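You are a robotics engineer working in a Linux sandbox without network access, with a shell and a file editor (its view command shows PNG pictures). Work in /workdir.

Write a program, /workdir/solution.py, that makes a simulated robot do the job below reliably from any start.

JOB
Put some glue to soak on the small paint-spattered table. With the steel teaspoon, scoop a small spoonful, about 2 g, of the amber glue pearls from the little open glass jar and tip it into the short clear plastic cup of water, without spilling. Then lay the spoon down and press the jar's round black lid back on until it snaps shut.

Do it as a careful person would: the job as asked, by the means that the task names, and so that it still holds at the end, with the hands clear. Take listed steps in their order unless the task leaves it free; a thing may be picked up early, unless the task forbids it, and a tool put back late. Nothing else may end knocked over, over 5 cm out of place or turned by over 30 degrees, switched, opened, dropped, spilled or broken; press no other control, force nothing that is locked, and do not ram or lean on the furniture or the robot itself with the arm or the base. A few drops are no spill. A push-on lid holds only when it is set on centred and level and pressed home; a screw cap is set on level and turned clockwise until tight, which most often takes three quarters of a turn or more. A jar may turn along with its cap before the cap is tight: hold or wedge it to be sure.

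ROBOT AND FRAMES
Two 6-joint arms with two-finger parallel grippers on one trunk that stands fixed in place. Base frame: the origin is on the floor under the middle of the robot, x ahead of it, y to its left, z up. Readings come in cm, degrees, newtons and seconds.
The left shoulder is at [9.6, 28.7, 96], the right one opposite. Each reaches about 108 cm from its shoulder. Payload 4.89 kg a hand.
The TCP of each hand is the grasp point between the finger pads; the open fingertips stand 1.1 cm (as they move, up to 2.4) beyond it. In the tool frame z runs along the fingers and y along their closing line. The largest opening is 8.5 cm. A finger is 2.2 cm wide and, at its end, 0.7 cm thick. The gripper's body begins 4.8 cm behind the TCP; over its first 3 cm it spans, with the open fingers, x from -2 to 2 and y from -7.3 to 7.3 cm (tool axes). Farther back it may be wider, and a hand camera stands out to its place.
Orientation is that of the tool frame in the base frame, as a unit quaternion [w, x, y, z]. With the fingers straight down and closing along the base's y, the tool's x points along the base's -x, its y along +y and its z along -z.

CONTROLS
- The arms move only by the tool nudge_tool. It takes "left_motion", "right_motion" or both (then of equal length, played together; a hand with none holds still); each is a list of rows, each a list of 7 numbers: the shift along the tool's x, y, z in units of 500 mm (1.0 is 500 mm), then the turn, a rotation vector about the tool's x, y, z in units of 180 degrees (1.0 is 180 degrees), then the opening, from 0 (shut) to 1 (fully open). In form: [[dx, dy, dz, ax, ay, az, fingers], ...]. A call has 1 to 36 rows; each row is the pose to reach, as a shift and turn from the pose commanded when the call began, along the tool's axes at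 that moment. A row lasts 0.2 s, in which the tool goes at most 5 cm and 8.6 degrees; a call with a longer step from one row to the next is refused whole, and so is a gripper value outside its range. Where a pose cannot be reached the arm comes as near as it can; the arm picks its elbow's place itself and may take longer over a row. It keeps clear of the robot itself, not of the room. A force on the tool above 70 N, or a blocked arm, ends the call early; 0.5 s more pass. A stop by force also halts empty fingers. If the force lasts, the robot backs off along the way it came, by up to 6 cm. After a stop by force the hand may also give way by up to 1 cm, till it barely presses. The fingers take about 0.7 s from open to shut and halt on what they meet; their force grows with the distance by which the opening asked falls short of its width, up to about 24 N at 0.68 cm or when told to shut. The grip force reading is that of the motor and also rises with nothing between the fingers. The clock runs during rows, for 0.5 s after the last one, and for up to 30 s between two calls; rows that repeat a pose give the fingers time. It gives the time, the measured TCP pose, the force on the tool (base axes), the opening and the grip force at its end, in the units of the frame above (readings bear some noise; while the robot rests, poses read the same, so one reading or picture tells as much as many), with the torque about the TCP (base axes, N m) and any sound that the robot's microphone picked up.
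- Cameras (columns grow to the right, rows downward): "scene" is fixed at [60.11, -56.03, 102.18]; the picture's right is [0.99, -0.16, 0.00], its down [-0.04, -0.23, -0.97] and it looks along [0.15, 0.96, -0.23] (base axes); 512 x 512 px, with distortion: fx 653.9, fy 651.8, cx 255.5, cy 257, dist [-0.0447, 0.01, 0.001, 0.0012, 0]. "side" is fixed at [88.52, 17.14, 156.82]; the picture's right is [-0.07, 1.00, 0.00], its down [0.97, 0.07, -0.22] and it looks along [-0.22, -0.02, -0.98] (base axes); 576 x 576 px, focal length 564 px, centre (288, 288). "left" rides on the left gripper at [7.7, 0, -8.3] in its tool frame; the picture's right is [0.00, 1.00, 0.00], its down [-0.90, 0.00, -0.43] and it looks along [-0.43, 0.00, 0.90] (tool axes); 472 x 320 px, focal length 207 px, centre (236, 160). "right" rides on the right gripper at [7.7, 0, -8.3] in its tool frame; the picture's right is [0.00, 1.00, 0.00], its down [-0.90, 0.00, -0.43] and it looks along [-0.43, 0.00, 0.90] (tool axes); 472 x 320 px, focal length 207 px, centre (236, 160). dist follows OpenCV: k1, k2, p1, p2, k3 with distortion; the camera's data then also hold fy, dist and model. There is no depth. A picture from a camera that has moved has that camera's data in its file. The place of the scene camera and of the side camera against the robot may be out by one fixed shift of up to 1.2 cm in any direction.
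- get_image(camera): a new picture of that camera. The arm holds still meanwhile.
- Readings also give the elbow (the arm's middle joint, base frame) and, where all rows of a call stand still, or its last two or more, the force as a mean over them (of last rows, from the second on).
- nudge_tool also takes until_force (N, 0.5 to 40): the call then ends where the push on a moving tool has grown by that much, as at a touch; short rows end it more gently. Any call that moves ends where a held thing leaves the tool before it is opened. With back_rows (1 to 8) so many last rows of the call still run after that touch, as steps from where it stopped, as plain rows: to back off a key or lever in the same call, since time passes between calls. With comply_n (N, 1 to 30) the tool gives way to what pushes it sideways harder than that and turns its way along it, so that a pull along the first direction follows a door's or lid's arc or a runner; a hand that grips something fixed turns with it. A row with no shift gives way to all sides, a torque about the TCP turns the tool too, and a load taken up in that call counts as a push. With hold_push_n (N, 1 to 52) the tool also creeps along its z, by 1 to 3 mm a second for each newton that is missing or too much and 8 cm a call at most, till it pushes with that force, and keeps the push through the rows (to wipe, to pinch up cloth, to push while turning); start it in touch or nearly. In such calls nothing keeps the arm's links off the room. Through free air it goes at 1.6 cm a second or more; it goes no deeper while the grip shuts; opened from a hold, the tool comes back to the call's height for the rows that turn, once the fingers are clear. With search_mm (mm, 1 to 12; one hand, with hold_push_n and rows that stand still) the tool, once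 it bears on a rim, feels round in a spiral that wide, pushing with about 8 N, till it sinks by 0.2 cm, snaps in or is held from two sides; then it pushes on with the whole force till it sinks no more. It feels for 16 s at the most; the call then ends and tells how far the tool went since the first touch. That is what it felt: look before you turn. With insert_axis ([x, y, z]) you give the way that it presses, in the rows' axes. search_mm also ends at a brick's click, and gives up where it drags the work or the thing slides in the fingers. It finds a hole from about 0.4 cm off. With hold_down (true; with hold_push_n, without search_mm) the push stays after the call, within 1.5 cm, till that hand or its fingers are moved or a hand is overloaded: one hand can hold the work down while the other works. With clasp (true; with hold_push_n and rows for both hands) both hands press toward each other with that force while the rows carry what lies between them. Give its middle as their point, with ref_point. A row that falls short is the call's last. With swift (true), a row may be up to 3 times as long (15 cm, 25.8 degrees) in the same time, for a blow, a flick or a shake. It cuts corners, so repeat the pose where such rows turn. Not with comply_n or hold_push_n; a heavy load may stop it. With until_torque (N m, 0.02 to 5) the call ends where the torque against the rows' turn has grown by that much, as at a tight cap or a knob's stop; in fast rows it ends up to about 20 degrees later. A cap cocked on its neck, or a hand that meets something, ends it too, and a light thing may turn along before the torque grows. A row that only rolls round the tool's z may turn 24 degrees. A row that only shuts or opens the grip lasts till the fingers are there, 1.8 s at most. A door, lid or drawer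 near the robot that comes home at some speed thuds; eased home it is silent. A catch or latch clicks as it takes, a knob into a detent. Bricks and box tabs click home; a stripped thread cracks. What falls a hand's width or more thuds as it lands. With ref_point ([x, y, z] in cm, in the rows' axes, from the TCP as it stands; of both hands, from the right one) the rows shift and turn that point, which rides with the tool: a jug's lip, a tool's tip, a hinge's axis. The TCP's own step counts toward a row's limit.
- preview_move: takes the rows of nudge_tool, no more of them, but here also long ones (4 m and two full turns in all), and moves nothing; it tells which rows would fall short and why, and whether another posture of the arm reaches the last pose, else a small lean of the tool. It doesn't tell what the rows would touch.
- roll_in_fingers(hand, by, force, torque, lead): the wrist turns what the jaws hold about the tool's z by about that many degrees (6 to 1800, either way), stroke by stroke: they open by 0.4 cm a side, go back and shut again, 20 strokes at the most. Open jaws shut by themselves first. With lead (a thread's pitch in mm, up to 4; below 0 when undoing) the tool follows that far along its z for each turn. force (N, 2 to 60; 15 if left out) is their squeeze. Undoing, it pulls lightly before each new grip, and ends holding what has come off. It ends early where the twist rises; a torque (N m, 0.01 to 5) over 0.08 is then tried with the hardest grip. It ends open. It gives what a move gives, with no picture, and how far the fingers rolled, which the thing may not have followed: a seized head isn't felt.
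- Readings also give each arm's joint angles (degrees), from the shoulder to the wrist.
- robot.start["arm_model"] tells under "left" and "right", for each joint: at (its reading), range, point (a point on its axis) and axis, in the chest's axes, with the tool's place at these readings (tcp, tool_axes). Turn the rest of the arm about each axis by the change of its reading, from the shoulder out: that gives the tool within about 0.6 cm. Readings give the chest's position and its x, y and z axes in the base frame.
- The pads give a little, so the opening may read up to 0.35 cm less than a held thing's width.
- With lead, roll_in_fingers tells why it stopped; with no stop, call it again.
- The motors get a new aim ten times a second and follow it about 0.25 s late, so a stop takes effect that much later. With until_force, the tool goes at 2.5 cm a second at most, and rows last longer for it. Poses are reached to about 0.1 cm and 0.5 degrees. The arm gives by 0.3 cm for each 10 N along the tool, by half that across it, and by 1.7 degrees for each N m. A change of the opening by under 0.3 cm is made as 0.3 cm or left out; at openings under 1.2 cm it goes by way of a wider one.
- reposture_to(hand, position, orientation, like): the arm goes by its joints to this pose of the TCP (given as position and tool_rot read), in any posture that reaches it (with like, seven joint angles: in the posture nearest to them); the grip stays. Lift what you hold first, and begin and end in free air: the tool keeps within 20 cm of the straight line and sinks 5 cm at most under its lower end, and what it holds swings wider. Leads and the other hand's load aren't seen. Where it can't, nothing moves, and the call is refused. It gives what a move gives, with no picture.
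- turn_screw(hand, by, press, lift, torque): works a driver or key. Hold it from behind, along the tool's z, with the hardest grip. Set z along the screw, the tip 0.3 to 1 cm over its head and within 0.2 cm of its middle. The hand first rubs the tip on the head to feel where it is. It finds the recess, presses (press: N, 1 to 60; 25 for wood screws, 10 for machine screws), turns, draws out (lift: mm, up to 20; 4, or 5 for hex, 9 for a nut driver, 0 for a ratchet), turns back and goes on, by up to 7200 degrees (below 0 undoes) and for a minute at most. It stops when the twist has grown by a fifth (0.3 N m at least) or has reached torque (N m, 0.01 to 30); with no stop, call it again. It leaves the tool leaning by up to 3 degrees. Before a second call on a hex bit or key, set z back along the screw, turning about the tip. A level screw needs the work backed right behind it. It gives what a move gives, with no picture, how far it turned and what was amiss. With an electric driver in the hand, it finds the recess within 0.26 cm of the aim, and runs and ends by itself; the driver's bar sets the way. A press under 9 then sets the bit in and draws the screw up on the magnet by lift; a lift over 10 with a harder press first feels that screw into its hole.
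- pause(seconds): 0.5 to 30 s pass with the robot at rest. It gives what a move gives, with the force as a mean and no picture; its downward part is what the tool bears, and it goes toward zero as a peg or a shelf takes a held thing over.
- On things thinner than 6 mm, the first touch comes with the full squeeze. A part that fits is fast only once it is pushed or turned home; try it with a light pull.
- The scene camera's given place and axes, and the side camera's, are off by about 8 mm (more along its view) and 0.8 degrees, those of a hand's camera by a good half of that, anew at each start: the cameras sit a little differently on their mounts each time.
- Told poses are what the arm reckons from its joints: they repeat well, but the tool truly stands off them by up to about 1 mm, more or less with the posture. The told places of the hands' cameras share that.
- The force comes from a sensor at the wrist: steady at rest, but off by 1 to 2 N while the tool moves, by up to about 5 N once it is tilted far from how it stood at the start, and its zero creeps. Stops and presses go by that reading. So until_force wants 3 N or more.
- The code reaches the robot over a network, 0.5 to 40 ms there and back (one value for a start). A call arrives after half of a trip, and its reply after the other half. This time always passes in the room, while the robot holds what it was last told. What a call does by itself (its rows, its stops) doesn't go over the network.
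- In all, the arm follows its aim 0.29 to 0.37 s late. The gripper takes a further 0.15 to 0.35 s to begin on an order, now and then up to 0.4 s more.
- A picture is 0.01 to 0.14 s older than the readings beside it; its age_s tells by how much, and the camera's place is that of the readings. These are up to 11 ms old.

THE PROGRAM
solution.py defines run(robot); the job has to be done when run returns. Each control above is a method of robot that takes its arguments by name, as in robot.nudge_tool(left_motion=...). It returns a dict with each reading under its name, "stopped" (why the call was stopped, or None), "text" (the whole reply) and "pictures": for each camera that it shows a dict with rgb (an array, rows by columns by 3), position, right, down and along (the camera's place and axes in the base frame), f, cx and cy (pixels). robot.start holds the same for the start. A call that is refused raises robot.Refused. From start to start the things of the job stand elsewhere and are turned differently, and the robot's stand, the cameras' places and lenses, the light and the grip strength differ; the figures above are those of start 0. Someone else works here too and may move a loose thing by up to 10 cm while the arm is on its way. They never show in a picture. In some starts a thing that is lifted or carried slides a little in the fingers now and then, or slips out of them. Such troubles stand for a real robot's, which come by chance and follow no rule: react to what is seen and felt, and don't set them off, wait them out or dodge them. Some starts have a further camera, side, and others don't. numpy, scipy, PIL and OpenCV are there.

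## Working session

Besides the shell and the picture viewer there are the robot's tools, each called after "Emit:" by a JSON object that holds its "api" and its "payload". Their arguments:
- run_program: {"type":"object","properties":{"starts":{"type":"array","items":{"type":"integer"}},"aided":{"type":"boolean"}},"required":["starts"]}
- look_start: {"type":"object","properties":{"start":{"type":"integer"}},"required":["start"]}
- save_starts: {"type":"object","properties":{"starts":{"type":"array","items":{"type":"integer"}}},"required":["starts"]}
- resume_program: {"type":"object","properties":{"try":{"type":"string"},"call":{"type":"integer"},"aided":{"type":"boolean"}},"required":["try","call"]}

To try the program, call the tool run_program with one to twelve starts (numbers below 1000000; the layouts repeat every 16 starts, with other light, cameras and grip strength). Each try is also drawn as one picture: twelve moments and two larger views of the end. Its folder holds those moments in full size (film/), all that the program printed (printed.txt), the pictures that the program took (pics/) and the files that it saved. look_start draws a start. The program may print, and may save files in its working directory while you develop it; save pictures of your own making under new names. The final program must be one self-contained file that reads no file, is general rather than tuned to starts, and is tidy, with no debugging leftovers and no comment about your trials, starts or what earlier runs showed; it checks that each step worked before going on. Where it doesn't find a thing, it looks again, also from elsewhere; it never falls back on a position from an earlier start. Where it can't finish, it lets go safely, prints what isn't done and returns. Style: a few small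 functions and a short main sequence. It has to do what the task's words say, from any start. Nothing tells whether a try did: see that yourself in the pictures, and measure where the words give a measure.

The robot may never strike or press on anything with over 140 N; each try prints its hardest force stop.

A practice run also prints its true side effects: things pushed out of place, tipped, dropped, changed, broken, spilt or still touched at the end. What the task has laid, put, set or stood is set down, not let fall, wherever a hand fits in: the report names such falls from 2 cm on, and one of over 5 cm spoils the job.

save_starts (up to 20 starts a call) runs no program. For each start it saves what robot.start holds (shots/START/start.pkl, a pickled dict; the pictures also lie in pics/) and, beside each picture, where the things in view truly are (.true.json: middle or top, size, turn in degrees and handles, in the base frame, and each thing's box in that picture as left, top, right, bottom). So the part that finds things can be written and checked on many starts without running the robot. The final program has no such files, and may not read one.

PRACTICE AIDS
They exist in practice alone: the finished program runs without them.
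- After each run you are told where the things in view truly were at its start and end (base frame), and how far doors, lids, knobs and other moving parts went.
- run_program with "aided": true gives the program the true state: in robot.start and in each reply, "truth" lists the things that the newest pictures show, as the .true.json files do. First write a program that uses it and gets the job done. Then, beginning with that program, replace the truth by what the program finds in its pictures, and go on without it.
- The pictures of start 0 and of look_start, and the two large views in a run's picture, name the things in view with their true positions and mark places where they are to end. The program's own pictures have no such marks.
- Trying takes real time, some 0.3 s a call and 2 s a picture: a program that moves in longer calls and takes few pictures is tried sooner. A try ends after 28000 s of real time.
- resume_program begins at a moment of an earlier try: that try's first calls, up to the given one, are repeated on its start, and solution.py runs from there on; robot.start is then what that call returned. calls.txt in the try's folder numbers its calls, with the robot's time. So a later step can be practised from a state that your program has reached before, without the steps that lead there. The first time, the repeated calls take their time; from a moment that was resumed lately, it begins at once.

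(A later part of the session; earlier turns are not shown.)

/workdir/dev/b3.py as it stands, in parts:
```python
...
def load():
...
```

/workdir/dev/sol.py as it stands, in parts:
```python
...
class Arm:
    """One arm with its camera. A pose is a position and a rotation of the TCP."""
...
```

Emit:
{"api": "run_program", "payload": {"starts": [86,87,88,89,90,92,93,94,95,96,97,98]}}

```text
start 86: the program crashed; ended at 198 s after 124 calls; force stops 0; side effects: spoon is still touched; picture: runs/044_start86/film.png
truly, at the start (base frame, cm): teaspoon middle [75.6, 31.9, 67.1], turned 1.0 degrees; glue pearls jar middle [72.0, 21.3, 68.5], turned 1.0 degrees; plastic water cup middle [65.8, 10.2, 69.9], turned 55.0 degrees; coppered lily slat middle [42.5, 65.9, 97.9], turned 0.0 degrees; square-headed lily slat middle [50.6, 65.9, 98.2], turned 0.0 degrees; pale lily slat middle [59.1, 65.9, 98.1], turned 0.0 degrees; water lily slat middle [34.5, 65.9, 97.9], turned 0.0 degrees; laurel slat middle [26.8, 65.8, 97.6], turned 0.0 degrees; paint rag middle [68.3, 45.6, 67.9], its own corners [[60.0, 44.1, 65.7], [73.7, 41.1, 66.4], [76.0, 46.0, 66.4], [63.0, 49.4, 66.1]], 36% lying open; chrome maulstick middle [88.0, -1.2, 59.1], turned -90.0 degrees; olive slat middle [11.3, 65.8, 97.5], turned 0.0 degrees; glue pearls lid middle [83.0, 19.0, 66.6], turned -90.0 degrees; rinsing mug middle [76.0, 52.4, 69.6], turned 135.0 degrees; dark green pot lid middle [99.6, 7.8, 73.6], turned -92.0 degrees; dark green paint pot middle [99.6, 7.8, 70.6], turned -92.0 degrees; round painted panel middle [108.0, -11.6, 82.0], turned -90.0 degrees
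truly, at the end (base frame, cm): teaspoon middle [72.3, 24.9, 72.5], turned -96.0 degrees; glue pearls jar middle [72.0, 21.3, 68.5], turned 1.0 degrees; plastic water cup middle [65.8, 10.2, 69.9], turned 55.0 degrees; plastic palette middle [79.4, 37.0, 66.2], turned -90.0 degrees; glue pearls lid middle [83.0, 19.0, 66.6], turned -90.0 degrees; paint rag middle [68.3, 45.6, 67.9], its own corners [[60.0, 44.1, 65.7], [73.7, 41.1, 66.4], [76.0, 46.0, 66.4], [63.0, 49.4, 66.1]], 36% lying open; fine brush middle [90.9, 17.7, 66.2], turned 94.0 degrees; fine brush middle [92.8, 15.4, 66.4], turned 87.0 degrees; rinsing mug middle [76.0, 52.4, 69.6], turned 135.0 degrees; fine brush middle [94.3, 14.9, 66.3], turned 87.0 degrees; green earth pot lid middle [99.6, 25.6, 73.6], turned -88.0 degrees; green earth paint pot middle [99.6, 25.6, 70.6], turned -88.0 degrees; fine brush middle [95.5, 13.2, 66.3], turned 87.0 degrees; dark blue pot lid middle [99.6, 33.3, 73.6], turned -92.0 degrees; violet pot lid middle [99.6, 19.7, 73.6], turned -91.0 degrees; dark blue paint pot middle [99.6, 33.3, 70.6], turned -92.0 degrees
Traceback (most recent call last):
  File "solution.py", line 789, in run
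    if not any(step() for _ in range(attempts)):
           ~~~^^^^^^^^^^^^^^^^^^^^^^^^^^^^^^^^^
  File "solution.py", line 789, in <genexpr>
    if not any(step() for _ in range(attempts)):
               ~~~~^^
  File "solution.py", line 673, in spoon_glue
    if self.take_spoon() and self.scoop() and self.pour():
       ~~~~~~~~~~~~~~~^^
  File "solution.py", line 589, in take_spoon
    self.tip_back()
    ~~~~~~~~~~~~~^^
  File "solution.py", line 668, in tip_back
    self.lead_tip('jar', TIP_BACK)
    ~~~~~~~~~~~~~^^^^^^^^^^^^^^^^^
  File "solution.py", line 622, in lead_tip
    self.arm.go(*self.tip_poses(name, path), pace=pace)
                 ~~~~~~~~~~~~~~^^^^^^^^^^^^
  File "solution.py", line 614, in tip_poses
    heading, from_tip = self.heading[name], SPOON_GRIP + [self.grip[0], 0, 0] - SPOON_TIP
                        ~~~~~~~~~~~~^^^^^^
KeyError: 'jar'

start 87: the program ran to its end; ended at 851 s after 511 calls; force stops 0; side effects: none; picture: runs/044_start87/film.png
truly, at the start (base frame, cm): teaspoon middle [83.9, 32.2, 67.1], turned 11.0 degrees; glue pearls jar middle [78.3, 21.8, 68.5], turned 117.0 degrees; plastic water cup middle [71.0, 10.8, 69.9], turned 34.0 degrees; coppered lily slat middle [47.4, 65.9, 97.9], turned 0.0 degrees; square-headed lily slat middle [55.6, 65.9, 98.2], turned 0.0 degrees; water lily slat middle [39.5, 65.9, 97.9], turned 0.0 degrees; pale lily slat middle [64.1, 65.9, 98.1], turned 0.0 degrees; laurel slat middle [31.8, 65.8, 97.6], turned 0.0 degrees; paint rag middle [73.3, 45.6, 67.9], its own corners [[65.0, 44.1, 65.7], [78.7, 41.1, 66.4], [81.0, 46.0, 66.4], [68.0, 49.4, 66.1]], 36% lying open; grape slat middle [72.9, 65.9, 98.0], turned 0.0 degrees; silvered olive slat middle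 [24.0, 65.8, 97.5], turned 0.0 degrees; rinsing mug middle [81.0, 52.4, 69.6], turned 135.0 degrees; plastic palette middle [84.3, 37.0, 66.2], turned -90.0 degrees
truly, at the end (base frame, cm): teaspoon middle [83.3, 32.1, 67.1], turned 11.0 degrees; glue pearls jar middle [78.1, 22.0, 68.5], turned 117.0 degrees; plastic water cup middle [71.0, 10.8, 69.9], turned 34.0 degrees; glue pearls lid middle [78.1, 22.0, 70.8], turned -90.0 degrees; plastic palette middle [85.0, 36.9, 66.2], turned -90.0 degrees; paint rag middle [73.3, 45.5, 67.9], its own corners [[65.1, 43.8, 65.7], [78.7, 41.2, 66.4], [81.0, 46.0, 66.4], [68.0, 49.4, 66.1]], 36% lying open; rinsing mug middle [81.0, 52.4, 69.6], turned 135.0 degrees; fine brush middle [95.9, 17.7, 66.2], turned 94.0 degrees; fine brush middle [103.0, 37.3, 84.9], turned 77.0 degrees; dark blue pot lid middle [104.6, 33.3, 73.6], turned -92.0 degrees; green earth pot lid middle [104.6, 25.6, 73.6], turned -88.0 degrees; fine brush middle [97.8, 15.4, 66.4], turned 87.0 degrees; dark blue paint pot middle [104.6, 33.3, 70.6], turned -92.0 degrees; green earth paint pot middle [104.6, 25.6, 70.6], turned -88.0 degrees; picture card middle [103.8, 41.8, 84.5], turned -90.0 degrees; violet pot lid middle [104.6, 19.7, 73.6], turned -91.0 degrees
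About 1.8 g of pearls tipped into the cup.

start 88: the program ran to its end; ended at 446 s after 275 calls; force stops 0; side effects: none; picture: runs/044_start88/film.png
truly, at the start (base frame, cm): teaspoon middle [84.0, 34.5, 67.2], turned 51.0 degrees; glue pearls jar middle [70.0, 22.0, 68.5], turned -90.0 degrees; plastic water cup middle [70.5, 13.3, 69.9], turned -91.0 degrees; square-headed lily slat middle [50.6, 65.9, 98.2], turned 0.0 degrees; pale lily slat middle [59.1, 65.9, 98.1], turned 0.0 degrees; coppered lily slat middle [42.5, 65.9, 97.9], turned 0.0 degrees; grape slat middle [67.9, 65.9, 98.0], turned 0.0 degrees; water lily slat middle [34.5, 65.9, 97.9], turned 0.0 degrees; laurel slat middle [26.8, 65.8, 97.6], turned 0.0 degrees; paint rag middle [68.3, 45.6, 67.9], its own corners [[60.0, 44.1, 65.7], [73.7, 41.1, 66.4], [76.0, 46.0, 66.4], [63.0, 49.4, 66.1]], 36% lying open; rinsing mug middle [76.0, 52.4, 69.6], turned 135.0 degrees; plastic palette middle [79.3, 37.0, 66.2], turned -90.0 degrees; glue pearls lid middle [83.0, 19.0, 66.6], turned -90.0 degrees
truly, at the end (base frame, cm): teaspoon middle [83.2, 33.6, 67.1], turned 51.0 degrees; glue pearls jar middle [70.2, 21.8, 68.5], turned -90.0 degrees; plastic water cup middle [70.5, 13.3, 69.9], turned -91.0 degrees; glue pearls lid middle [70.2, 21.8, 70.8], turned -124.0 degrees; plastic palette middle [79.4, 37.0, 66.2], turned -90.0 degrees; paint rag middle [68.3, 45.6, 67.9], its own corners [[60.0, 44.0, 65.7], [73.7, 41.1, 66.4], [76.0, 46.0, 66.4], [63.0, 49.4, 66.1]], 36% lying open; rinsing mug middle [76.0, 52.4, 69.6], turned 135.0 degrees; fine brush middle [98.0, 37.3, 84.9], turned 77.0 degrees; dark blue pot lid middle [99.6, 33.3, 73.6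], turned -92.0 degrees; fine brush middle [90.9, 17.7, 66.2], turned 94.0 degrees; picture card middle [98.8, 41.8, 84.5], turned -90.0 degrees; green earth pot lid middle [99.6, 25.6, 73.6], turned -88.0 degrees; dark blue paint pot middle [99.6, 33.3, 70.6], turned -92.0 degrees; wicker basket middle [99.2, 41.1, 79.2], turned -88.0 degrees; red paint pot middle [99.6, 39.2, 70.6], turned -89.0 degrees; green earth paint pot middle [99.6, 25.6, 70.6], turned -88.0 degrees
About 2.1 g of pearls tipped into the cup.

start 89: the program ran to its end; ended at 289 s after 175 calls; force stops 0; side effects: none; picture: runs/044_start89/film.png
truly, at the start (base frame, cm): teaspoon middle [88.1, 32.9, 67.1], turned -132.0 degrees; glue pearls jar middle [75.0, 22.0, 68.5], turned -90.0 degrees; plastic water cup middle [75.7, 11.1, 69.9], turned -141.0 degrees; pale lily slat middle [64.1, 65.9, 98.1], turned 0.0 degrees; square-headed lily slat middle [55.6, 65.9, 98.2], turned 0.0 degrees; grape slat middle [72.9, 65.9, 98.0], turned 0.0 degrees; coppered lily slat middle [47.5, 65.9, 97.9], turned 0.0 degrees; paint rag middle [73.3, 45.6, 67.9], its own corners [[65.0, 44.1, 65.7], [78.7, 41.1, 66.4], [81.0, 46.0, 66.4], [68.0, 49.4, 66.1]], 36% lying open; rinsing mug middle [81.0, 52.4, 69.6], turned 135.0 degrees; plastic palette middle [84.3, 37.0, 66.2], turned -90.0 degrees; fine brush middle [103.0, 37.3, 84.9], turned 77.0 degrees; picture card middle [103.8, 41.8, 84.5], turned -90.0 degrees; glue pearls lid middle [88.0, 19.0, 66.6], turned -90.0 degrees
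truly, at the end (base frame, cm): teaspoon middle [88.7, 33.7, 67.2], turned -131.0 degrees; glue pearls jar middle [75.0, 22.2, 68.5], turned -90.0 degrees; plastic water cup middle [75.7, 11.1, 69.9], turned -141.0 degrees; glue pearls lid middle [75.0, 22.2, 70.8], turned -120.0 degrees; plastic palette middle [84.4, 36.9, 66.2], turned -90.0 degrees; paint rag middle [73.3, 45.6, 67.9], its own corners [[65.0, 44.0, 65.7], [78.7, 41.2, 66.4], [81.0, 46.0, 66.4], [68.0, 49.4, 66.1]], 36% lying open; rinsing mug middle [81.0, 52.4, 69.6], turned 135.0 degrees; fine brush middle [95.9, 17.7, 66.2], turned 94.0 degrees; fine brush middle [103.0, 37.3, 84.9], turned 77.0 degrees; green earth pot lid middle [104.6, 25.6, 73.6], turned -88.0 degrees; dark blue paint pot middle [104.6, 33.3, 70.6], turned -92.0 degrees; fine brush middle [97.8, 15.4, 66.4], turned 87.0 degrees; green earth paint pot middle [104.6, 25.6, 70.6], turned -88.0 degrees; picture card middle [103.8, 41.8, 84.5], turned -90.0 degrees; wicker basket middle [104.2, 41.1, 79.2], turned -88.0 degrees; red paint pot middle [104.6, 39.2, 70.6], turned -89.0 degrees
About 2.1 g of pearls tipped into the cup.

start 90: the program ran to its end; ended at 296 s after 167 calls; force stops 0; side effects: none; picture: runs/044_start90/film.png
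truly, at the start (base frame, cm): teaspoon middle [80.5, 37.1, 67.1], turned 99.0 degrees; glue pearls jar middle [70.0, 22.0, 68.5], turned -90.0 degrees; plastic water cup middle [72.6, 11.6, 69.9], turned -32.0 degrees; square-headed lily slat middle [50.6, 65.9, 98.2], turned 0.0 degrees; coppered lily slat middle [42.5, 65.9, 97.9], turned 0.0 degrees; pale lily slat middle [59.1, 65.9, 98.1], turned 0.0 degrees; water lily slat middle [34.5, 65.9, 97.9], turned 0.0 degrees; grape slat middle [67.9, 65.9, 98.0], turned 0.0 degrees; paint rag middle [68.3, 45.6, 67.9], its own corners [[60.0, 44.1, 65.7], [73.7, 41.1, 66.4], [76.0, 46.0, 66.4], [63.0, 49.4, 66.1]], 36% lying open; laurel slat middle [26.8, 65.8, 97.6], turned 0.0 degrees; glue pearls lid middle [83.0, 19.0, 66.6], turned -90.0 degrees; rinsing mug middle [76.0, 52.4, 69.6], turned 135.0 degrees; chrome maulstick middle [88.0, -1.2, 59.1], turned -90.0 degrees; plastic palette middle [79.3, 37.0, 66.2], turned -90.0 degrees
truly, at the end (base frame, cm): teaspoon middle [80.5, 37.0, 67.1], turned 99.0 degrees; glue pearls jar middle [69.8, 21.8, 68.5], turned -86.0 degrees; plastic water cup middle [72.6, 11.6, 69.9], turned -32.0 degrees; plastic palette middle [79.4, 37.0, 66.2], turned -90.0 degrees; glue pearls lid middle [69.8, 21.8, 70.8], turned -116.0 degrees; paint rag middle [68.3, 45.6, 67.9], its own corners [[60.0, 44.0, 65.7], [73.7, 41.1, 66.4], [76.0, 46.0, 66.4], [63.0, 49.4, 66.1]], 36% lying open; rinsing mug middle [76.0, 52.4, 69.6], turned 135.0 degrees; fine brush middle [98.0, 37.3, 84.9], turned 77.0 degrees; dark blue pot lid middle [99.6, 33.3, 73.6], turned -92.0 degrees; picture card middle [98.8, 41.8, 84.5], turned -90.0 degrees; wicker basket middle [99.2, 41.1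, 79.2], turned -88.0 degrees; dark blue paint pot middle [99.6, 33.3, 70.6], turned -92.0 degrees; red paint pot middle [99.6, 39.2, 70.6], turned -89.0 degrees; fine brush middle [90.9, 17.7, 66.2], turned 94.0 degrees; green earth pot lid middle [99.6, 25.6, 73.6], turned -88.0 degrees; green earth paint pot middle [99.6, 25.6, 70.6], turned -88.0 degrees
About 1.7 g of pearls tipped into the cup.

start 92: the program ran to its end; ended at 279 s after 157 calls; force stops 0; side effects: none; picture: runs/044_start92/film.png
truly, at the start (base frame, cm): teaspoon middle [88.4, 36.6, 67.1], turned 56.0 degrees; glue pearls jar middle [70.3, 22.6, 68.5], turned -30.0 degrees; plastic water cup middle [74.4, 11.2, 69.9], turned -74.0 degrees; coppered lily slat middle [47.5, 65.9, 97.9], turned 0.0 degrees; square-headed lily slat middle [55.6, 65.9, 98.2], turned 0.0 degrees; water lily slat middle [39.5, 65.9, 97.9], turned 0.0 degrees; pale lily slat middle [64.1, 65.9, 98.1], turned 0.0 degrees; laurel slat middle [31.8, 65.8, 97.6], turned 0.0 degrees; paint rag middle [73.3, 45.6, 67.9], its own corners [[65.0, 44.1, 65.7], [78.7, 41.1, 66.4], [81.0, 46.0, 66.4], [68.0, 49.4, 66.1]], 36% lying open; grape slat middle [72.9, 65.9, 98.0], turned 0.0 degrees; silvered olive slat middle [24.0, 65.8, 97.5], turned 0.0 degrees; glue pearls lid middle [88.0, 19.0, 66.6], turned -90.0 degrees; chrome maulstick middle [93.0, -1.2, 59.1], turned -90.0 degrees; olive slat middle [16.3, 65.8, 97.5], turned 0.0 degrees
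truly, at the end (base frame, cm): teaspoon middle [88.3, 36.7, 67.1], turned 54.0 degrees; glue pearls jar middle [70.0, 22.5, 68.5], turned -21.0 degrees; plastic water cup middle [74.4, 11.2, 69.9], turned -74.0 degrees; plastic palette middle [84.4, 36.9, 66.2], turned -90.0 degrees; paint rag middle [73.3, 45.6, 67.9], its own corners [[65.0, 44.0, 65.7], [78.7, 41.1, 66.4], [81.0, 46.0, 66.4], [68.0, 49.4, 66.1]], 36% lying open; glue pearls lid middle [70.0, 22.5, 70.8], turned -101.0 degrees; rinsing mug middle [81.0, 52.4, 69.6], turned 135.0 degrees; fine brush middle [103.0, 37.3, 84.9], turned 77.0 degrees; dark blue pot lid middle [104.6, 33.3, 73.6], turned -92.0 degrees; picture card middle [103.8, 41.8, 84.5], turned -90.0 degrees; fine brush middle [95.9, 17.7, 66.2], turned 94.0 degrees; wicker basket middle [104.2, 41.1, 79.2], turned -88.0 degrees; dark blue paint pot middle [104.6, 33.3, 70.6], turned -92.0 degrees; red paint pot middle [104.6, 39.2, 70.6], turned -89.0 degrees; green earth pot lid middle [104.6, 25.6, 73.6], turned -88.0 degrees; green earth paint pot middle [104.6, 25.6, 70.6], turned -88.0 degrees
About 1.8 g of pearls tipped into the cup.

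start 93: the program ran to its end; ended at 546 s after 336 calls; force stops 0; side effects: none; picture: runs/044_start93/film.png
truly, at the start (base frame, cm): teaspoon middle [88.8, 40.4, 67.1], turned -9.0 degrees; glue pearls jar middle [72.8, 23.4, 68.5], turned 175.0 degrees; plastic water cup middle [77.6, 10.5, 69.9], turned -102.0 degrees; coppered lily slat middle [47.5, 65.9, 97.9], turned 0.0 degrees; square-headed lily slat middle [55.6, 65.9, 98.2], turned 0.0 degrees; water lily slat middle [39.5, 65.9, 97.9], turned 0.0 degrees; pale lily slat middle [64.1, 65.9, 98.1], turned 0.0 degrees; laurel slat middle [31.8, 65.8, 97.6], turned 0.0 degrees; grape slat middle [72.9, 65.9, 98.0], turned 0.0 degrees; silvered olive slat middle [24.0, 65.8, 97.5], turned 0.0 degrees; paint rag middle [73.3, 45.6, 67.9], its own corners [[65.0, 44.1, 65.7], [78.7, 41.1, 66.4], [81.0, 46.0, 66.4], [68.0, 49.4, 66.1]], 36% lying open; olive slat middle [16.3, 65.8, 97.5], turned 0.0 degrees; hook chain middle [21.9, 62.2, 68.5], turned to 0.0 degrees (shut -70.0, open 70.0); rinsing mug middle [81.0, 52.4, 69.6], turned 135.0 degrees
truly, at the end (base frame, cm): teaspoon middle [88.9, 40.5, 67.1], turned -11.0 degrees; glue pearls jar middle [72.6, 23.1, 68.5], turned 173.0 degrees; plastic water cup middle [77.6, 10.5, 69.9], turned -102.0 degrees; plastic palette middle [84.3, 37.0, 66.2], turned -90.0 degrees; paint rag middle [73.3, 45.6, 67.9], its own corners [[65.0, 44.1, 65.7], [78.7, 41.1, 66.4], [81.0, 46.0, 66.4], [68.0, 49.4, 66.1]], 36% lying open; rinsing mug middle [81.0, 52.4, 69.6], turned 135.0 degrees; glue pearls lid middle [72.6, 23.1, 70.8], turned -90.0 degrees; fine brush middle [103.0, 37.3, 84.9], turned 77.0 degrees; picture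 card middle [103.8, 41.8, 84.5], turned -90.0 degrees; wicker basket middle [104.2, 41.1, 79.2], turned -88.0 degrees; dark blue pot lid middle [104.6, 33.3, 73.6], turned -92.0 degrees; red paint pot middle [104.6, 39.2, 70.6], turned -89.0 degrees; dark blue paint pot middle [104.6, 33.3, 70.6], turned -92.0 degrees; white paint pot middle [104.6, 45.2, 70.6], turned -91.0 degrees; green earth pot lid middle [104.6, 25.6, 73.6], turned -88.0 degrees; raw sienna paint pot middle [104.6, 51.1, 70.6], turned -88.0 degrees
truly, parts that move: hook chain turns from -70 (shut) to 70 (open) degrees: 0 at the start, 0 to 0 on the way, 0 at the end
About 1.9 g of pearls tipped into the cup.

start 94: the program ran to its end; ended at 367 s after 227 calls; force stops 0; side effects: none; picture: runs/044_start94/film.png
truly, at the start (base frame, cm): teaspoon middle [85.0, 39.0, 67.1], turned 10.0 degrees; glue pearls jar middle [72.6, 28.1, 68.5], turned 164.0 degrees; plastic water cup middle [80.8, 14.5, 69.9], turned -80.0 degrees; coppered lily slat middle [47.4, 70.9, 97.9], turned 0.0 degrees; square-headed lily slat middle [55.6, 70.9, 98.2], turned 0.0 degrees; paint rag middle [73.3, 50.6, 67.9], its own corners [[65.0, 49.1, 65.7], [78.7, 46.1, 66.4], [81.0, 51.0, 66.4], [68.0, 54.4, 66.1]], 36% lying open; water lily slat middle [39.5, 70.9, 97.9], turned 0.0 degrees; pale lily slat middle [64.1, 70.9, 98.1], turned 0.0 degrees; laurel slat middle [31.8, 70.8, 97.6], turned 0.0 degrees; grape slat middle [72.9, 70.9, 98.0], turned 0.0 degrees; rinsing mug middle [81.0, 57.4, 69.6], turned 135.0 degrees; plastic palette middle [84.3, 42.0, 66.2], turned -90.0 degrees
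truly, at the end (base frame, cm): teaspoon middle [83.7, 38.8, 67.1], turned 12.0 degrees; glue pearls jar middle [73.1, 28.2, 68.5], turned 164.0 degrees; plastic water cup middle [80.8, 14.5, 69.9], turned -80.0 degrees; glue pearls lid middle [73.1, 28.2, 70.8], turned -86.0 degrees; plastic palette middle [84.5, 42.0, 66.2], turned -90.0 degrees; paint rag middle [73.3, 50.6, 67.9], its own corners [[65.0, 49.0, 65.7], [78.7, 46.2, 66.4], [81.0, 51.0, 66.4], [68.0, 54.4, 66.1]], 36% lying open; rinsing mug middle [81.0, 57.4, 69.6], turned 135.0 degrees; fine brush middle [103.0, 42.3, 84.9], turned 77.0 degrees; fine brush middle [95.9, 22.7, 66.2], turned 94.0 degrees; dark blue pot lid middle [104.6, 38.3, 73.6], turned -92.0 degrees; green earth pot lid middle [104.6, 30.6, 73.6], turned -88.0 degrees; red pot lid middle [104.6, 44.2, 73.6], turned -89.0 degrees; dark blue paint pot middle [104.6, 38.3, 70.6], turned -92.0 degrees; picture card middle [103.8, 46.8, 84.5], turned -90.0 degrees; wicker basket middle [104.2, 46.2, 79.2], turned -88.0 degrees; green earth paint pot middle [104.6, 30.6, 70.6], turned -88.0 degrees
About 1.9 g of pearls tipped into the cup.

start 95: the program ran to its end; ended at 380 s after 235 calls; force stops 0; side effects: none; picture: runs/044_start95/film.png
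truly, at the start (base frame, cm): teaspoon middle [89.4, 41.7, 67.2], turned -68.0 degrees; glue pearls jar middle [76.4, 24.7, 68.5], turned -157.0 degrees; plastic water cup middle [71.3, 14.1, 69.9], turned 169.0 degrees; square-headed lily slat middle [55.6, 70.9, 98.2], turned 0.0 degrees; coppered lily slat middle [47.5, 70.9, 97.9], turned 0.0 degrees; pale lily slat middle [64.1, 70.9, 98.1], turned 0.0 degrees; paint rag middle [73.4, 50.6, 67.9], its own corners [[65.0, 49.1, 65.7], [78.7, 46.1, 66.4], [81.0, 51.0, 66.4], [68.0, 54.4, 66.1]], 36% lying open; water lily slat middle [39.5, 70.9, 97.9], turned 0.0 degrees; grape slat middle [72.9, 70.9, 98.0], turned 0.0 degrees; rinsing mug middle [81.0, 57.4, 69.6], turned 135.0 degrees; plastic palette middle [84.3, 42.0, 66.2], turned -90.0 degrees
truly, at the end (base frame, cm): teaspoon middle [89.5, 41.8, 67.2], turned -68.0 degrees; glue pearls jar middle [76.2, 24.6, 68.5], turned -157.0 degrees; plastic water cup middle [71.3, 14.1, 69.9], turned 169.0 degrees; plastic palette middle [84.4, 42.0, 66.2], turned -90.0 degrees; paint rag middle [73.3, 50.6, 67.9], its own corners [[65.0, 49.0, 65.7], [78.7, 46.1, 66.4], [81.0, 51.0, 66.4], [68.0, 54.4, 66.1]], 36% lying open; glue pearls lid middle [76.2, 24.6, 70.8], turned -83.0 degrees; rinsing mug middle [81.0, 57.4, 69.6], turned 135.0 degrees; fine brush middle [103.0, 42.3, 84.9], turned 77.0 degrees; dark blue pot lid middle [104.6, 38.3, 73.6], turned -92.0 degrees; picture card middle [103.8, 46.8, 84.5], turned -90.0 degrees; wicker basket middle [104.2, 46.1, 79.2], turned -88.0 degrees; fine brush middle [95.9, 22.7, 66.2], turned 94.0 degrees; dark blue paint pot middle [104.6, 38.3, 70.6], turned -92.0 degrees; red paint pot middle [104.6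, 44.2, 70.6], turned -89.0 degrees; green earth pot lid middle [104.6, 30.6, 73.6], turned -88.0 degrees; green earth paint pot middle [104.6, 30.6, 70.6], turned -88.0 degrees
About 2.1 g of pearls tipped into the cup.

start 96: the program ran to its end; ended at 529 s after 316 calls; force stops 0; side effects: none; picture: runs/044_start96/film.png
truly, at the start (base frame, cm): teaspoon middle [87.2, 32.5, 67.1], turned 25.0 degrees; glue pearls jar middle [77.7, 21.0, 68.5], turned -48.0 degrees; plastic water cup middle [78.0, 11.0, 69.9], turned -90.0 degrees; coppered lily slat middle [52.5, 65.9, 97.9], turned 0.0 degrees; water lily slat middle [44.5, 65.9, 97.9], turned 0.0 degrees; square-headed lily slat middle [60.6, 65.9, 98.2], turned 0.0 degrees; laurel slat middle [36.8, 65.8, 97.6], turned 0.0 degrees; pale lily slat middle [69.1, 65.9, 98.1], turned 0.0 degrees; grape slat middle [77.9, 65.9, 98.0], turned 0.0 degrees; paint rag middle [78.3, 45.6, 67.9], its own corners [[70.0, 44.1, 65.7], [83.7, 41.1, 66.4], [86.0, 46.0, 66.4], [73.0, 49.4, 66.1]], 36% lying open
truly, at the end (base frame, cm): teaspoon middle [86.2, 31.9, 67.1], turned 25.0 degrees; glue pearls jar middle [77.7, 20.9, 68.5], turned -48.0 degrees; plastic water cup middle [78.0, 11.0, 69.9], turned -90.0 degrees; glue pearls lid middle [77.7, 20.9, 70.8], turned -130.0 degrees; plastic palette middle [89.9, 36.6, 66.2], turned -91.0 degrees; paint rag middle [78.4, 45.5, 67.9], its own corners [[70.2, 43.8, 65.7], [83.7, 41.1, 66.3], [86.0, 46.0, 66.4], [73.0, 49.4, 66.1]], 36% lying open; rinsing mug middle [86.0, 52.4, 69.6], turned 135.0 degrees; fine brush middle [100.9, 17.7, 66.2], turned 94.0 degrees; fine brush middle [108.0, 37.3, 84.9], turned 77.0 degrees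; dark blue pot lid middle [109.6, 33.3, 73.6], turned -92.0 degrees; green earth pot lid middle [109.6, 25.6, 73.6], turned -88.0 degrees; fine brush middle [102.8, 15.4, 66.4], turned 87.0 degrees; dark blue paint pot middle [109.6, 33.3, 70.6], turned -92.0 degrees; green earth paint pot middle [109.6, 25.6, 70.6], turned -88.0 degrees; picture card middle [108.8, 41.8, 84.5], turned -90.0 degrees; wicker basket middle [109.2, 41.1, 79.2], turned -88.0 degrees
About 1.6 g of pearls tipped into the cup.

start 97: the program ran to its end; ended at 218 s after 126 calls; force stops 0; side effects: spoon tipped; picture: runs/044_start97/film.png
truly, at the start (base frame, cm): teaspoon middle [82.7, 31.0, 67.1], turned -176.0 degrees; glue pearls jar middle [75.0, 22.0, 68.5], turned -90.0 degrees; plastic water cup middle [76.4, 12.1, 69.9], turned -113.0 degrees; square-headed lily slat middle [55.6, 65.9, 98.2], turned 0.0 degrees; coppered lily slat middle [47.5, 65.9, 97.9], turned 0.0 degrees; pale lily slat middle [64.1, 65.9, 98.1], turned 0.0 degrees; water lily slat middle [39.5, 65.9, 97.9], turned 0.0 degrees; grape slat middle [72.9, 65.9, 98.0], turned 0.0 degrees; laurel slat middle [31.8, 65.8, 97.6], turned 0.0 degrees; paint rag middle [73.3, 45.6, 67.9], its own corners [[65.0, 44.1, 65.7], [78.7, 41.1, 66.4], [81.0, 46.0, 66.4], [68.0, 49.4, 66.1]], 36% lying open; silvered olive slat middle [24.0, 65.8, 97.5], turned 0.0 degrees; rinsing mug middle [81.0, 52.4, 69.6], turned 135.0 degrees; plastic palette middle [84.3, 37.0, 66.2], turned -90.0 degrees; glue pearls lid middle [88.0, 19.0, 66.6], turned -90.0 degrees; bead string middle [19.8, 61.9, 65.7]
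truly, at the end (base frame, cm): teaspoon middle [76.1, 10.5, 72.3], turned 100.0 degrees; glue pearls jar middle [75.0, 22.0, 68.5], turned -90.0 degrees; plastic water cup middle [76.3, 12.6, 69.9], turned 21.0 degrees; plastic palette middle [84.3, 37.0, 66.2], turned -90.0 degrees; glue pearls lid middle [88.0, 19.0, 66.6], turned -90.0 degrees; paint rag middle [73.3, 45.6, 67.9], its own corners [[65.0, 44.1, 65.7], [78.7, 41.1, 66.4], [81.0, 46.0, 66.4], [68.0, 49.4, 66.1]], 36% lying open; fine brush middle [95.9, 17.7, 66.2], turned 94.0 degrees; rinsing mug middle [81.0, 52.4, 69.6], turned 135.0 degrees; fine brush middle [103.0, 37.3, 84.9], turned 77.0 degrees; fine brush middle [97.8, 15.4, 66.4], turned 87.0 degrees; green earth pot lid middle [104.6, 25.6, 73.6], turned -88.0 degrees; dark blue pot lid middle [104.6, 33.3, 73.6], turned -92.0 degrees; green earth paint pot middle [104.6, 25.6, 70.6], turned -88.0 degrees; dark blue paint pot middle [104.6, 33.3, 70.6], turned -92.0 degrees; fine brush middle [99.3, 14.9, 66.3], turned 87.0 degrees; violet pot lid middle [104.6, 19.7, 73.6], turned -91.0 degrees
About 1.6 g of pearls tipped into the cup.
Not done: lay the spoon down, set the lid on the jar, press the lid shut (not found: spoon).

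start 98: the program ran to its end; ended at 226 s after 138 calls; force stops 0; side effects: none; picture: runs/044_start98/film.png
truly, at the start (base frame, cm): teaspoon middle [76.3, 35.3, 67.1], turned 160.0 degrees; glue pearls jar middle [67.3, 21.2, 68.5], turned -92.0 degrees; plastic water cup middle [68.0, 11.0, 69.9], turned -90.0 degrees; square-headed lily slat middle [50.6, 65.9, 98.2], turned 0.0 degrees; coppered lily slat middle [42.5, 65.9, 97.9], turned 0.0 degrees; pale lily slat middle [59.1, 65.9, 98.1], turned 0.0 degrees; paint rag middle [68.3, 45.6, 67.9], its own corners [[60.0, 44.1, 65.7], [73.7, 41.1, 66.4], [76.0, 46.0, 66.4], [63.0, 49.4, 66.1]], 36% lying open; grape slat middle [67.9, 65.9, 98.0], turned 0.0 degrees; laurel slat middle [26.8, 65.8, 97.6], turned 0.0 degrees; rinsing mug middle [76.0, 52.4, 69.6], turned 135.0 degrees; plastic palette middle [79.3, 37.0, 66.2], turned -90.0 degrees; chrome maulstick middle [88.0, -1.2, 59.1], turned -90.0 degrees; glue pearls lid middle [83.0, 19.0, 66.6], turned -90.0 degrees; round painted panel middle [108.0, -11.6, 82.0], turned -90.0 degrees
truly, at the end (base frame, cm): teaspoon middle [76.3, 35.4, 67.1], turned 160.0 degrees; glue pearls jar middle [67.3, 21.2, 68.5], turned -92.0 degrees; plastic water cup middle [68.0, 11.0, 69.9], turned -90.0 degrees; glue pearls lid middle [67.3, 21.2, 70.8], turned -125.0 degrees; plastic palette middle [79.4, 37.0, 66.2], turned -90.0 degrees; paint rag middle [68.3, 45.6, 67.9], its own corners [[60.0, 44.0, 65.7], [73.7, 41.1, 66.4], [76.0, 46.0, 66.4], [63.0, 49.4, 66.1]], 36% lying open; rinsing mug middle [76.0, 52.4, 69.6], turned 135.0 degrees; fine brush middle [90.9, 17.7, 66.2], turned 94.0 degrees; picture card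 middle [98.8, 41.8, 84.5], turned -90.0 degrees; dark blue paint pot middle [99.6, 33.3, 70.6], turned -92.0 degrees; wicker basket middle [99.2, 41.1, 79.2], turned -88.0 degrees; red paint pot middle [99.6, 39.2, 70.6], turned -89.0 degrees; green earth paint pot middle [99.6, 25.6, 70.6], turned -88.0 degrees; fine brush middle [92.8, 15.4, 66.4], turned 87.0 degrees; violet pot lid middle [99.6, 19.7, 73.6], turned -91.0 degrees; white paint pot middle [99.6, 45.2, 70.6], turned -91.0 degrees
About 1.6 g of pearls tipped into the cup.
```

View /workdir/runs/044_start86/film.png

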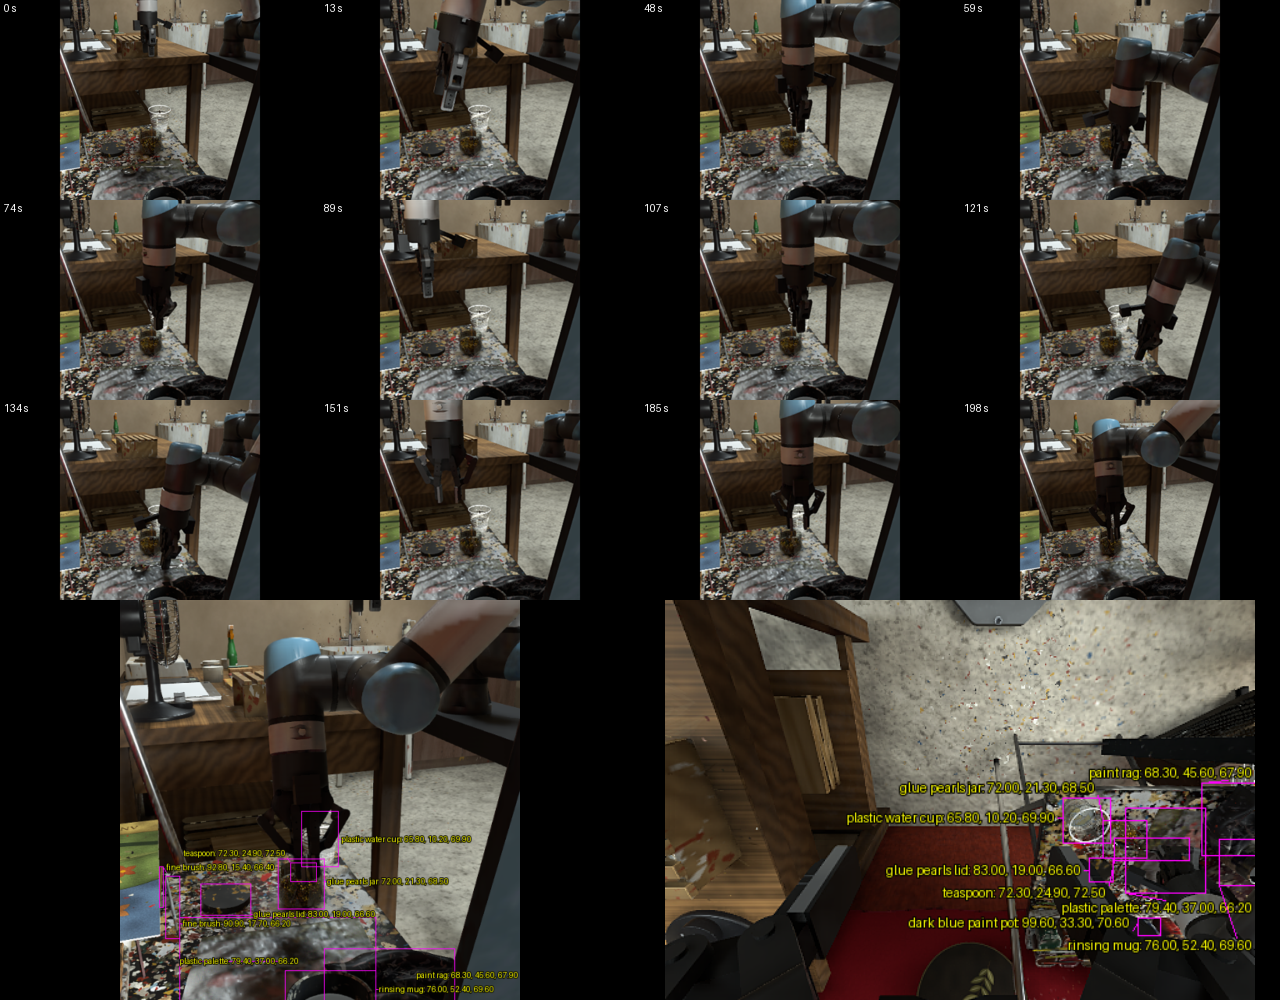

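```bash
cd /workdir && cat > dev/pics.py <<'E'
import sys,glob,json,cv2,numpy as np,re
r=sys.argv[1]; a,b=int(sys.argv[2]),int(sys.argv[3]); sc=float(sys.argv[4]) if len(sys.argv)>4 else .6; step=int(sys.argv[5]) if len(sys.argv)>5 else 1
ims=[]
for f in [f for f in sorted(glob.glob(r+'/pics/*_left.png')) if a<=int(f.split('/')[-1][:3])<=b][::step]:
    n=int(f.split('/')[-1][:3])
    im=cv2.resize(cv2.imread(f),None,fx=sc,fy=sc,interpolation=cv2.INTER_AREA); cv2.putText(im,str(n),(3,15),0,.5,(0,255,255),2); ims.append(im)
k=int(1420/ims[0].shape[1])
while len(ims)%k: ims.append(ims[0]*0)
cv2.imwrite('v.png',np.vstack([np.hstack(ims[i:i+k]) for i in range(0,len(ims),k)]))
E
cat runs/044_start86/calls.txt | awk '{printf "%s:%s:%s ",$1,$2,substr($4,1,1)}'; echo; ls runs/044_start86/pics | grep png | tr '\n' ' '; cat runs/044_start86/pics/$(ls runs/044_start86/pics | grep json | tail -1)
```

```text
1:2.5:n 2:5.1:n 3:5.1:g 4:8.1:n 5:8.1:g 6:9.5:n 7:9.5:g 8:12.9:n 9:12.9:g 10:14.5:n 11:14.5:g 12:17.9:n 13:17.9:g 14:19.5:n 15:19.5:g 16:22.6:n 17:22.6:g 18:24.6:n 19:24.6:g 20:47.9:n 21:47.9:p 22:47.9:p 23:47.9:p 24:47.9:p 25:47.9:p 26:47.9:p 27:47.9:p 28:53.3:n 29:54.5:n 30:55.9:n 31:55.9:g 32:57.4:n 33:57.4:g 34:59.1:n 35:60.9:n 36:61.9:n 37:64.1:n 38:65.7:n 39:67.6:n 40:68.8:n 41:74.2:n 42:75.4:n 43:77.4:n 44:79.0:n 45:79.0:g 46:82.0:n 47:82.0:g 48:83.4:n 49:83.4:g 50:86.8:n 51:86.8:g 52:88.6:n 53:88.6:g 54:92.0:n 55:92.0:g 56:93.6:n 57:93.6:g 58:96.7:n 59:96.7:g 60:98.7:n 61:98.7:g 62:107.4:n 63:107.5:p 64:107.5:p 65:112.8:n 66:114.0:n 67:115.4:n 68:115.4:g 69:116.8:n 70:116.8:g 71:119.2:n 72:120.5:n 73:122.6:n 74:124.4:n 75:125.8:n 76:125.8:g 77:127.1:n 78:127.1:g 79:128.9:n 80:130.8:n 81:131.8:n 82:134.2:n 83:135.8:n 84:138.3:n 85:142.1:n 86:145.2:n 87:146.7:n 88:148.3:n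 89:148.3:g 90:151.3:n 91:151.3:g 92:152.7:n 93:152.8:g 94:156.4:n 95:156.4:g 96:158.0:n 97:158.0:g 98:161.4:n 99:161.4:g 100:163.0:n 101:163.0:g 102:166.0:n 103:166.0:g 104:168.0:n 105:168.0:g 106:173.6:n 107:173.6:g 108:174.9:n 109:174.9:g 110:176.1:n 111:176.1:g 112:181.5:n 113:181.5:p 114:181.5:p 115:184.7:n 116:186.1:n 117:186.1:g 118:187.4:n 119:187.4:g 120:190.1:n 121:192.5:n 122:193.5:n 123:196.1:n 124:197.7:n 
000_left.png 000_right.png 000_scene.png 000_side.png 004_left.png 006_left.png 008_left.png 011_left.png 013_left.png 016_left.png 018_left.png 020_left.png 023_left.png 037_left.png 039_left.png 054_left.png 057_left.png 059_left.png 061_left.png 064_left.png 066_left.png 069_left.png 071_left.png 074_left.png 083_left.png 085_left.png 092_left.png 095_left.png 108_left.png 111_left.png 113_left.png 115_left.png 117_left.png 120_left.png 122_left.png 124_left.png 126_left.png 129_left.png 131_left.png 133_left.png 140_left.png 142_left.png {"position": [67.49, 19.29, 85.23], "right": [-0.9365, 0.1031, -0.3353], "down": [-0.0567, 0.8989, 0.4344], "along": [0.3461, 0.4258, -0.836], "f": 206.6, "cx": 236.0, "cy": 160.0, "age_s": 0.052}
```

```bash
cd /workdir && cat runs/044_start97/calls.txt | awk '{printf "%s:%s:%s ",$1,$2,substr($4,1,1)}'; echo; ls runs/044_start97/pics | grep png | cut -c1-3| tr '\n' ' '; python3 dev/pics.py runs/044_start97 45 125 0.6
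```

```text
1:2.4:n 2:5.1:n 3:5.1:g 4:8.3:n 5:8.3:g 6:9.8:n 7:9.8:g 8:13.4:n 9:13.4:g 10:16.0:n 11:16.1:g 12:20.5:n 13:20.6:g 14:22.3:n 15:22.3:g 16:25.4:n 17:25.4:g 18:27.4:n 19:27.4:g 20:52.1:n 21:52.2:p 22:52.2:p 23:53.3:n 24:54.8:n 25:54.9:g 26:56.4:n 27:56.4:g 28:58.7:n 29:60.6:n 30:61.8:n 31:63.9:n 32:65.6:n 33:68.7:n 34:70.7:n 35:72.4:n 36:72.4:g 37:74.2:n 38:74.2:g 39:76.2:n 40:76.2:g 41:76.8:p 42:78.3:n 43:79.6:n 44:79.6:g 45:81.1:n 46:81.2:g 47:82.5:n 48:82.5:g 49:88.3:n 50:93.8:n 51:97.3:n 52:100.5:n 53:101.8:n 54:101.8:g 55:103.3:n 56:103.3:g 57:104.7:n 58:104.7:g 59:107.1:n 60:111.0:n 61:114.3:n 62:115.7:n 63:115.7:g 64:117.2:n 65:117.2:g 66:118.5:n 67:118.6:g 68:120.8:n 69:120.8:p 70:123.5:n 71:123.6:g 72:125.2:n 73:125.3:g 74:126.8:n 75:126.8:g 76:128.2:n 77:128.2:g 78:134.7:n 79:137.4:n 80:141.1:n 81:143.5:n 82:145.4:n 83:145.4:g 84:148.5:n 85:148.6:g 86:150.1:n 87:150.1:g 88:153.6:n 89:153.6:g 90:155.4:n 91:155.4:g 92:158.9:n 93:158.9:g 94:160.7:n 95:160.7:g 96:163.8:n 97:163.8:g 98:166.0:n 99:166.0:g 100:173.6:n 101:173.7:g 102:175.0:n 103:175.1:g 104:176.4:n 105:176.4:g 106:182.3:n 107:182.3:g 108:185.6:n 109:185.7:g 110:187.6:n 111:187.6:g 112:190.2:n 113:190.2:g 114:192.7:n 115:192.7:g 116:194.7:n 117:194.7:g 118:198.0:n 119:198.0:g 120:209.5:n 121:209.6:g 122:210.9:n 123:210.9:g 124:212.3:n 125:212.3:g 126:217.7:n 
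000 000 000 000 004 006 008 011 013 016 018 020 023 030 032 044 046 049 053 055 058 067 069 071 078 080 082 087 089 091 094 102 104 106 109 111 113 115 118 120 123 125 127 129 132 134 136 138 140 143 146 148 150 
```

View /workdir/v.png

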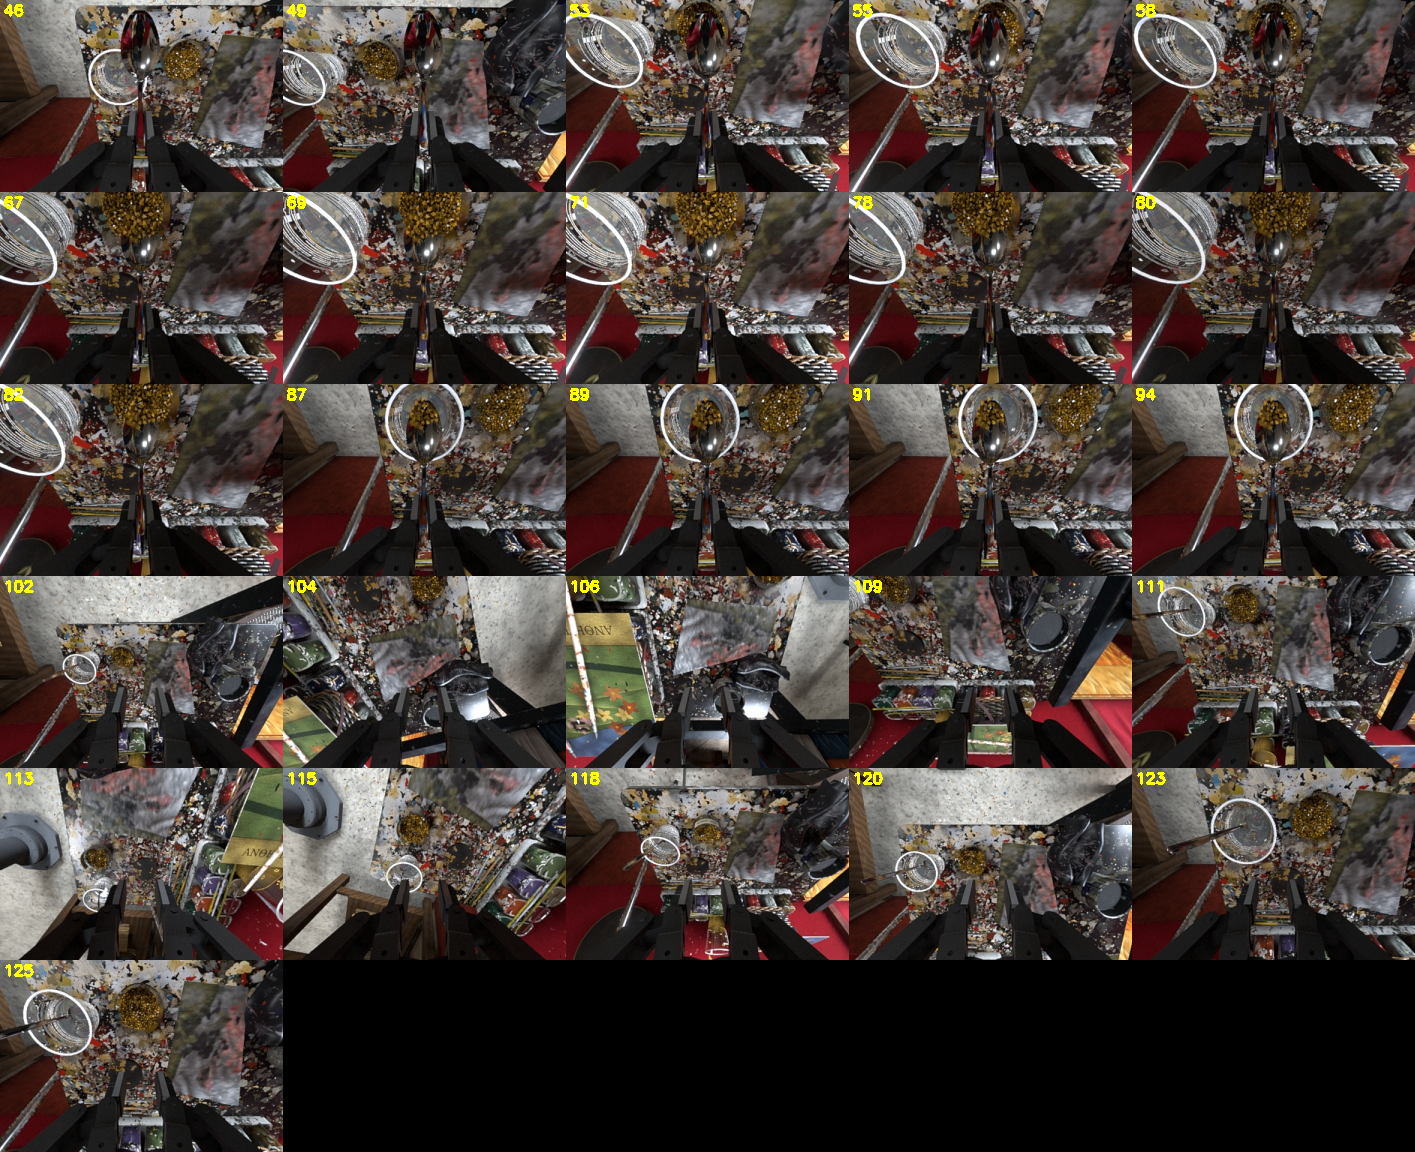

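```bash
cd /workdir && for s in 87 88 89 90 92 93 94 95 96 98; do python3 - $s <<'E'
import sys,json,glob,numpy as np
r='runs/044_start'+sys.argv[1]
P=[json.load(open(f))['position'] for f in sorted(glob.glob(r+'/pics/*_left.json'))]
P=np.array(P); first=P[1]
print(sys.argv[1],len(P),'surveys',(np.linalg.norm(P-first,axis=1)<0.3).sum())
E
done; python3 - <<'E'
import json,glob
f=sorted(glob.glob('/workdir/shots/*/pics/*left.true.json'))[0]
d=json.load(open(f)); d=d if isinstance(d,list) else d.get('things',d)
print([t for t in d if 'spoon' in json.dumps(t)])
E
grep -n "truth" dev/*.py | head -5
```

```text
87 154 surveys 4
88 88 surveys 1
89 54 surveys 2
90 53 surveys 1
92 50 surveys 1
93 110 surveys 1
94 67 surveys 1
95 77 surveys 1
96 94 surveys 4
98 44 surveys 1
[{'name': 'teaspoon', 'centre': [87.2, 32.5, 67.1], 'size': [14.0, 2.9, 1.4], 'yaw': 25.0, 'tilt': 1, 'foot_top_z': [66.3, 67.9], 'handles': [[85.4, 31.7, 67.0]], 'box': [168, 220, 205, 269]}]
dev/e1.py:6:    print([t for t in r['truth'] if 'glue' in t['name'] or 'cup' in t['name']], list(r))
dev/e10.py:5:        r = robot.get_image(camera='left'); t = r['truth']['things'] if isinstance(r['truth'], dict) else r['truth']
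dev/e12.py:12:        r = robot.get_image(camera='left'); t = r['truth']['things'] if isinstance(r['truth'], dict) else r['truth']
dev/e13.py:14:        r = robot.get_image(camera='left'); t = r['truth']['things'] if isinstance(r['truth'], dict) else r['truth']
dev/e14.py:4:    def truth():
```

```bash
cd /workdir && cp solution.py dev/final_044.py && cat > dev/e19.py <<'E'

_read = Arm.read
TR = open('truth.txt', 'w')
def _r(self, reply):
    was = self.holding
    _read(self, reply)
    if self.side == 'left' and 'truth' in reply and (was or self.holding or self.opening == 0):
        t = reply['truth']['things'] if isinstance(reply['truth'], dict) else reply['truth']
        for s in t:
            if s['name'] == 'teaspoon':
                inv = self.rotation.inv()
                builtins.print('%.1f' % reply['time'], 'tcp', np.round(self.position, 1), 'handpitch %.0f' % -np.degrees(np.arcsin(self.rotation.apply([1, 0, 0])[2])), 'w %.2f f %.0f' % (self.width, reply['left_grasp_force']),
                      'mid', np.round(inv.apply(s['centre'] - self.position), 2), 'h', np.round(inv.apply(s['handles'][0] - self.position), 2), 'tilt', s.get('tilt'), reply['stopped'] or '', file=TR, flush=True)
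Arm.read = _r
E
cat dev/sol.py dev/e19.py > solution.py
```

```text
(no output)
```

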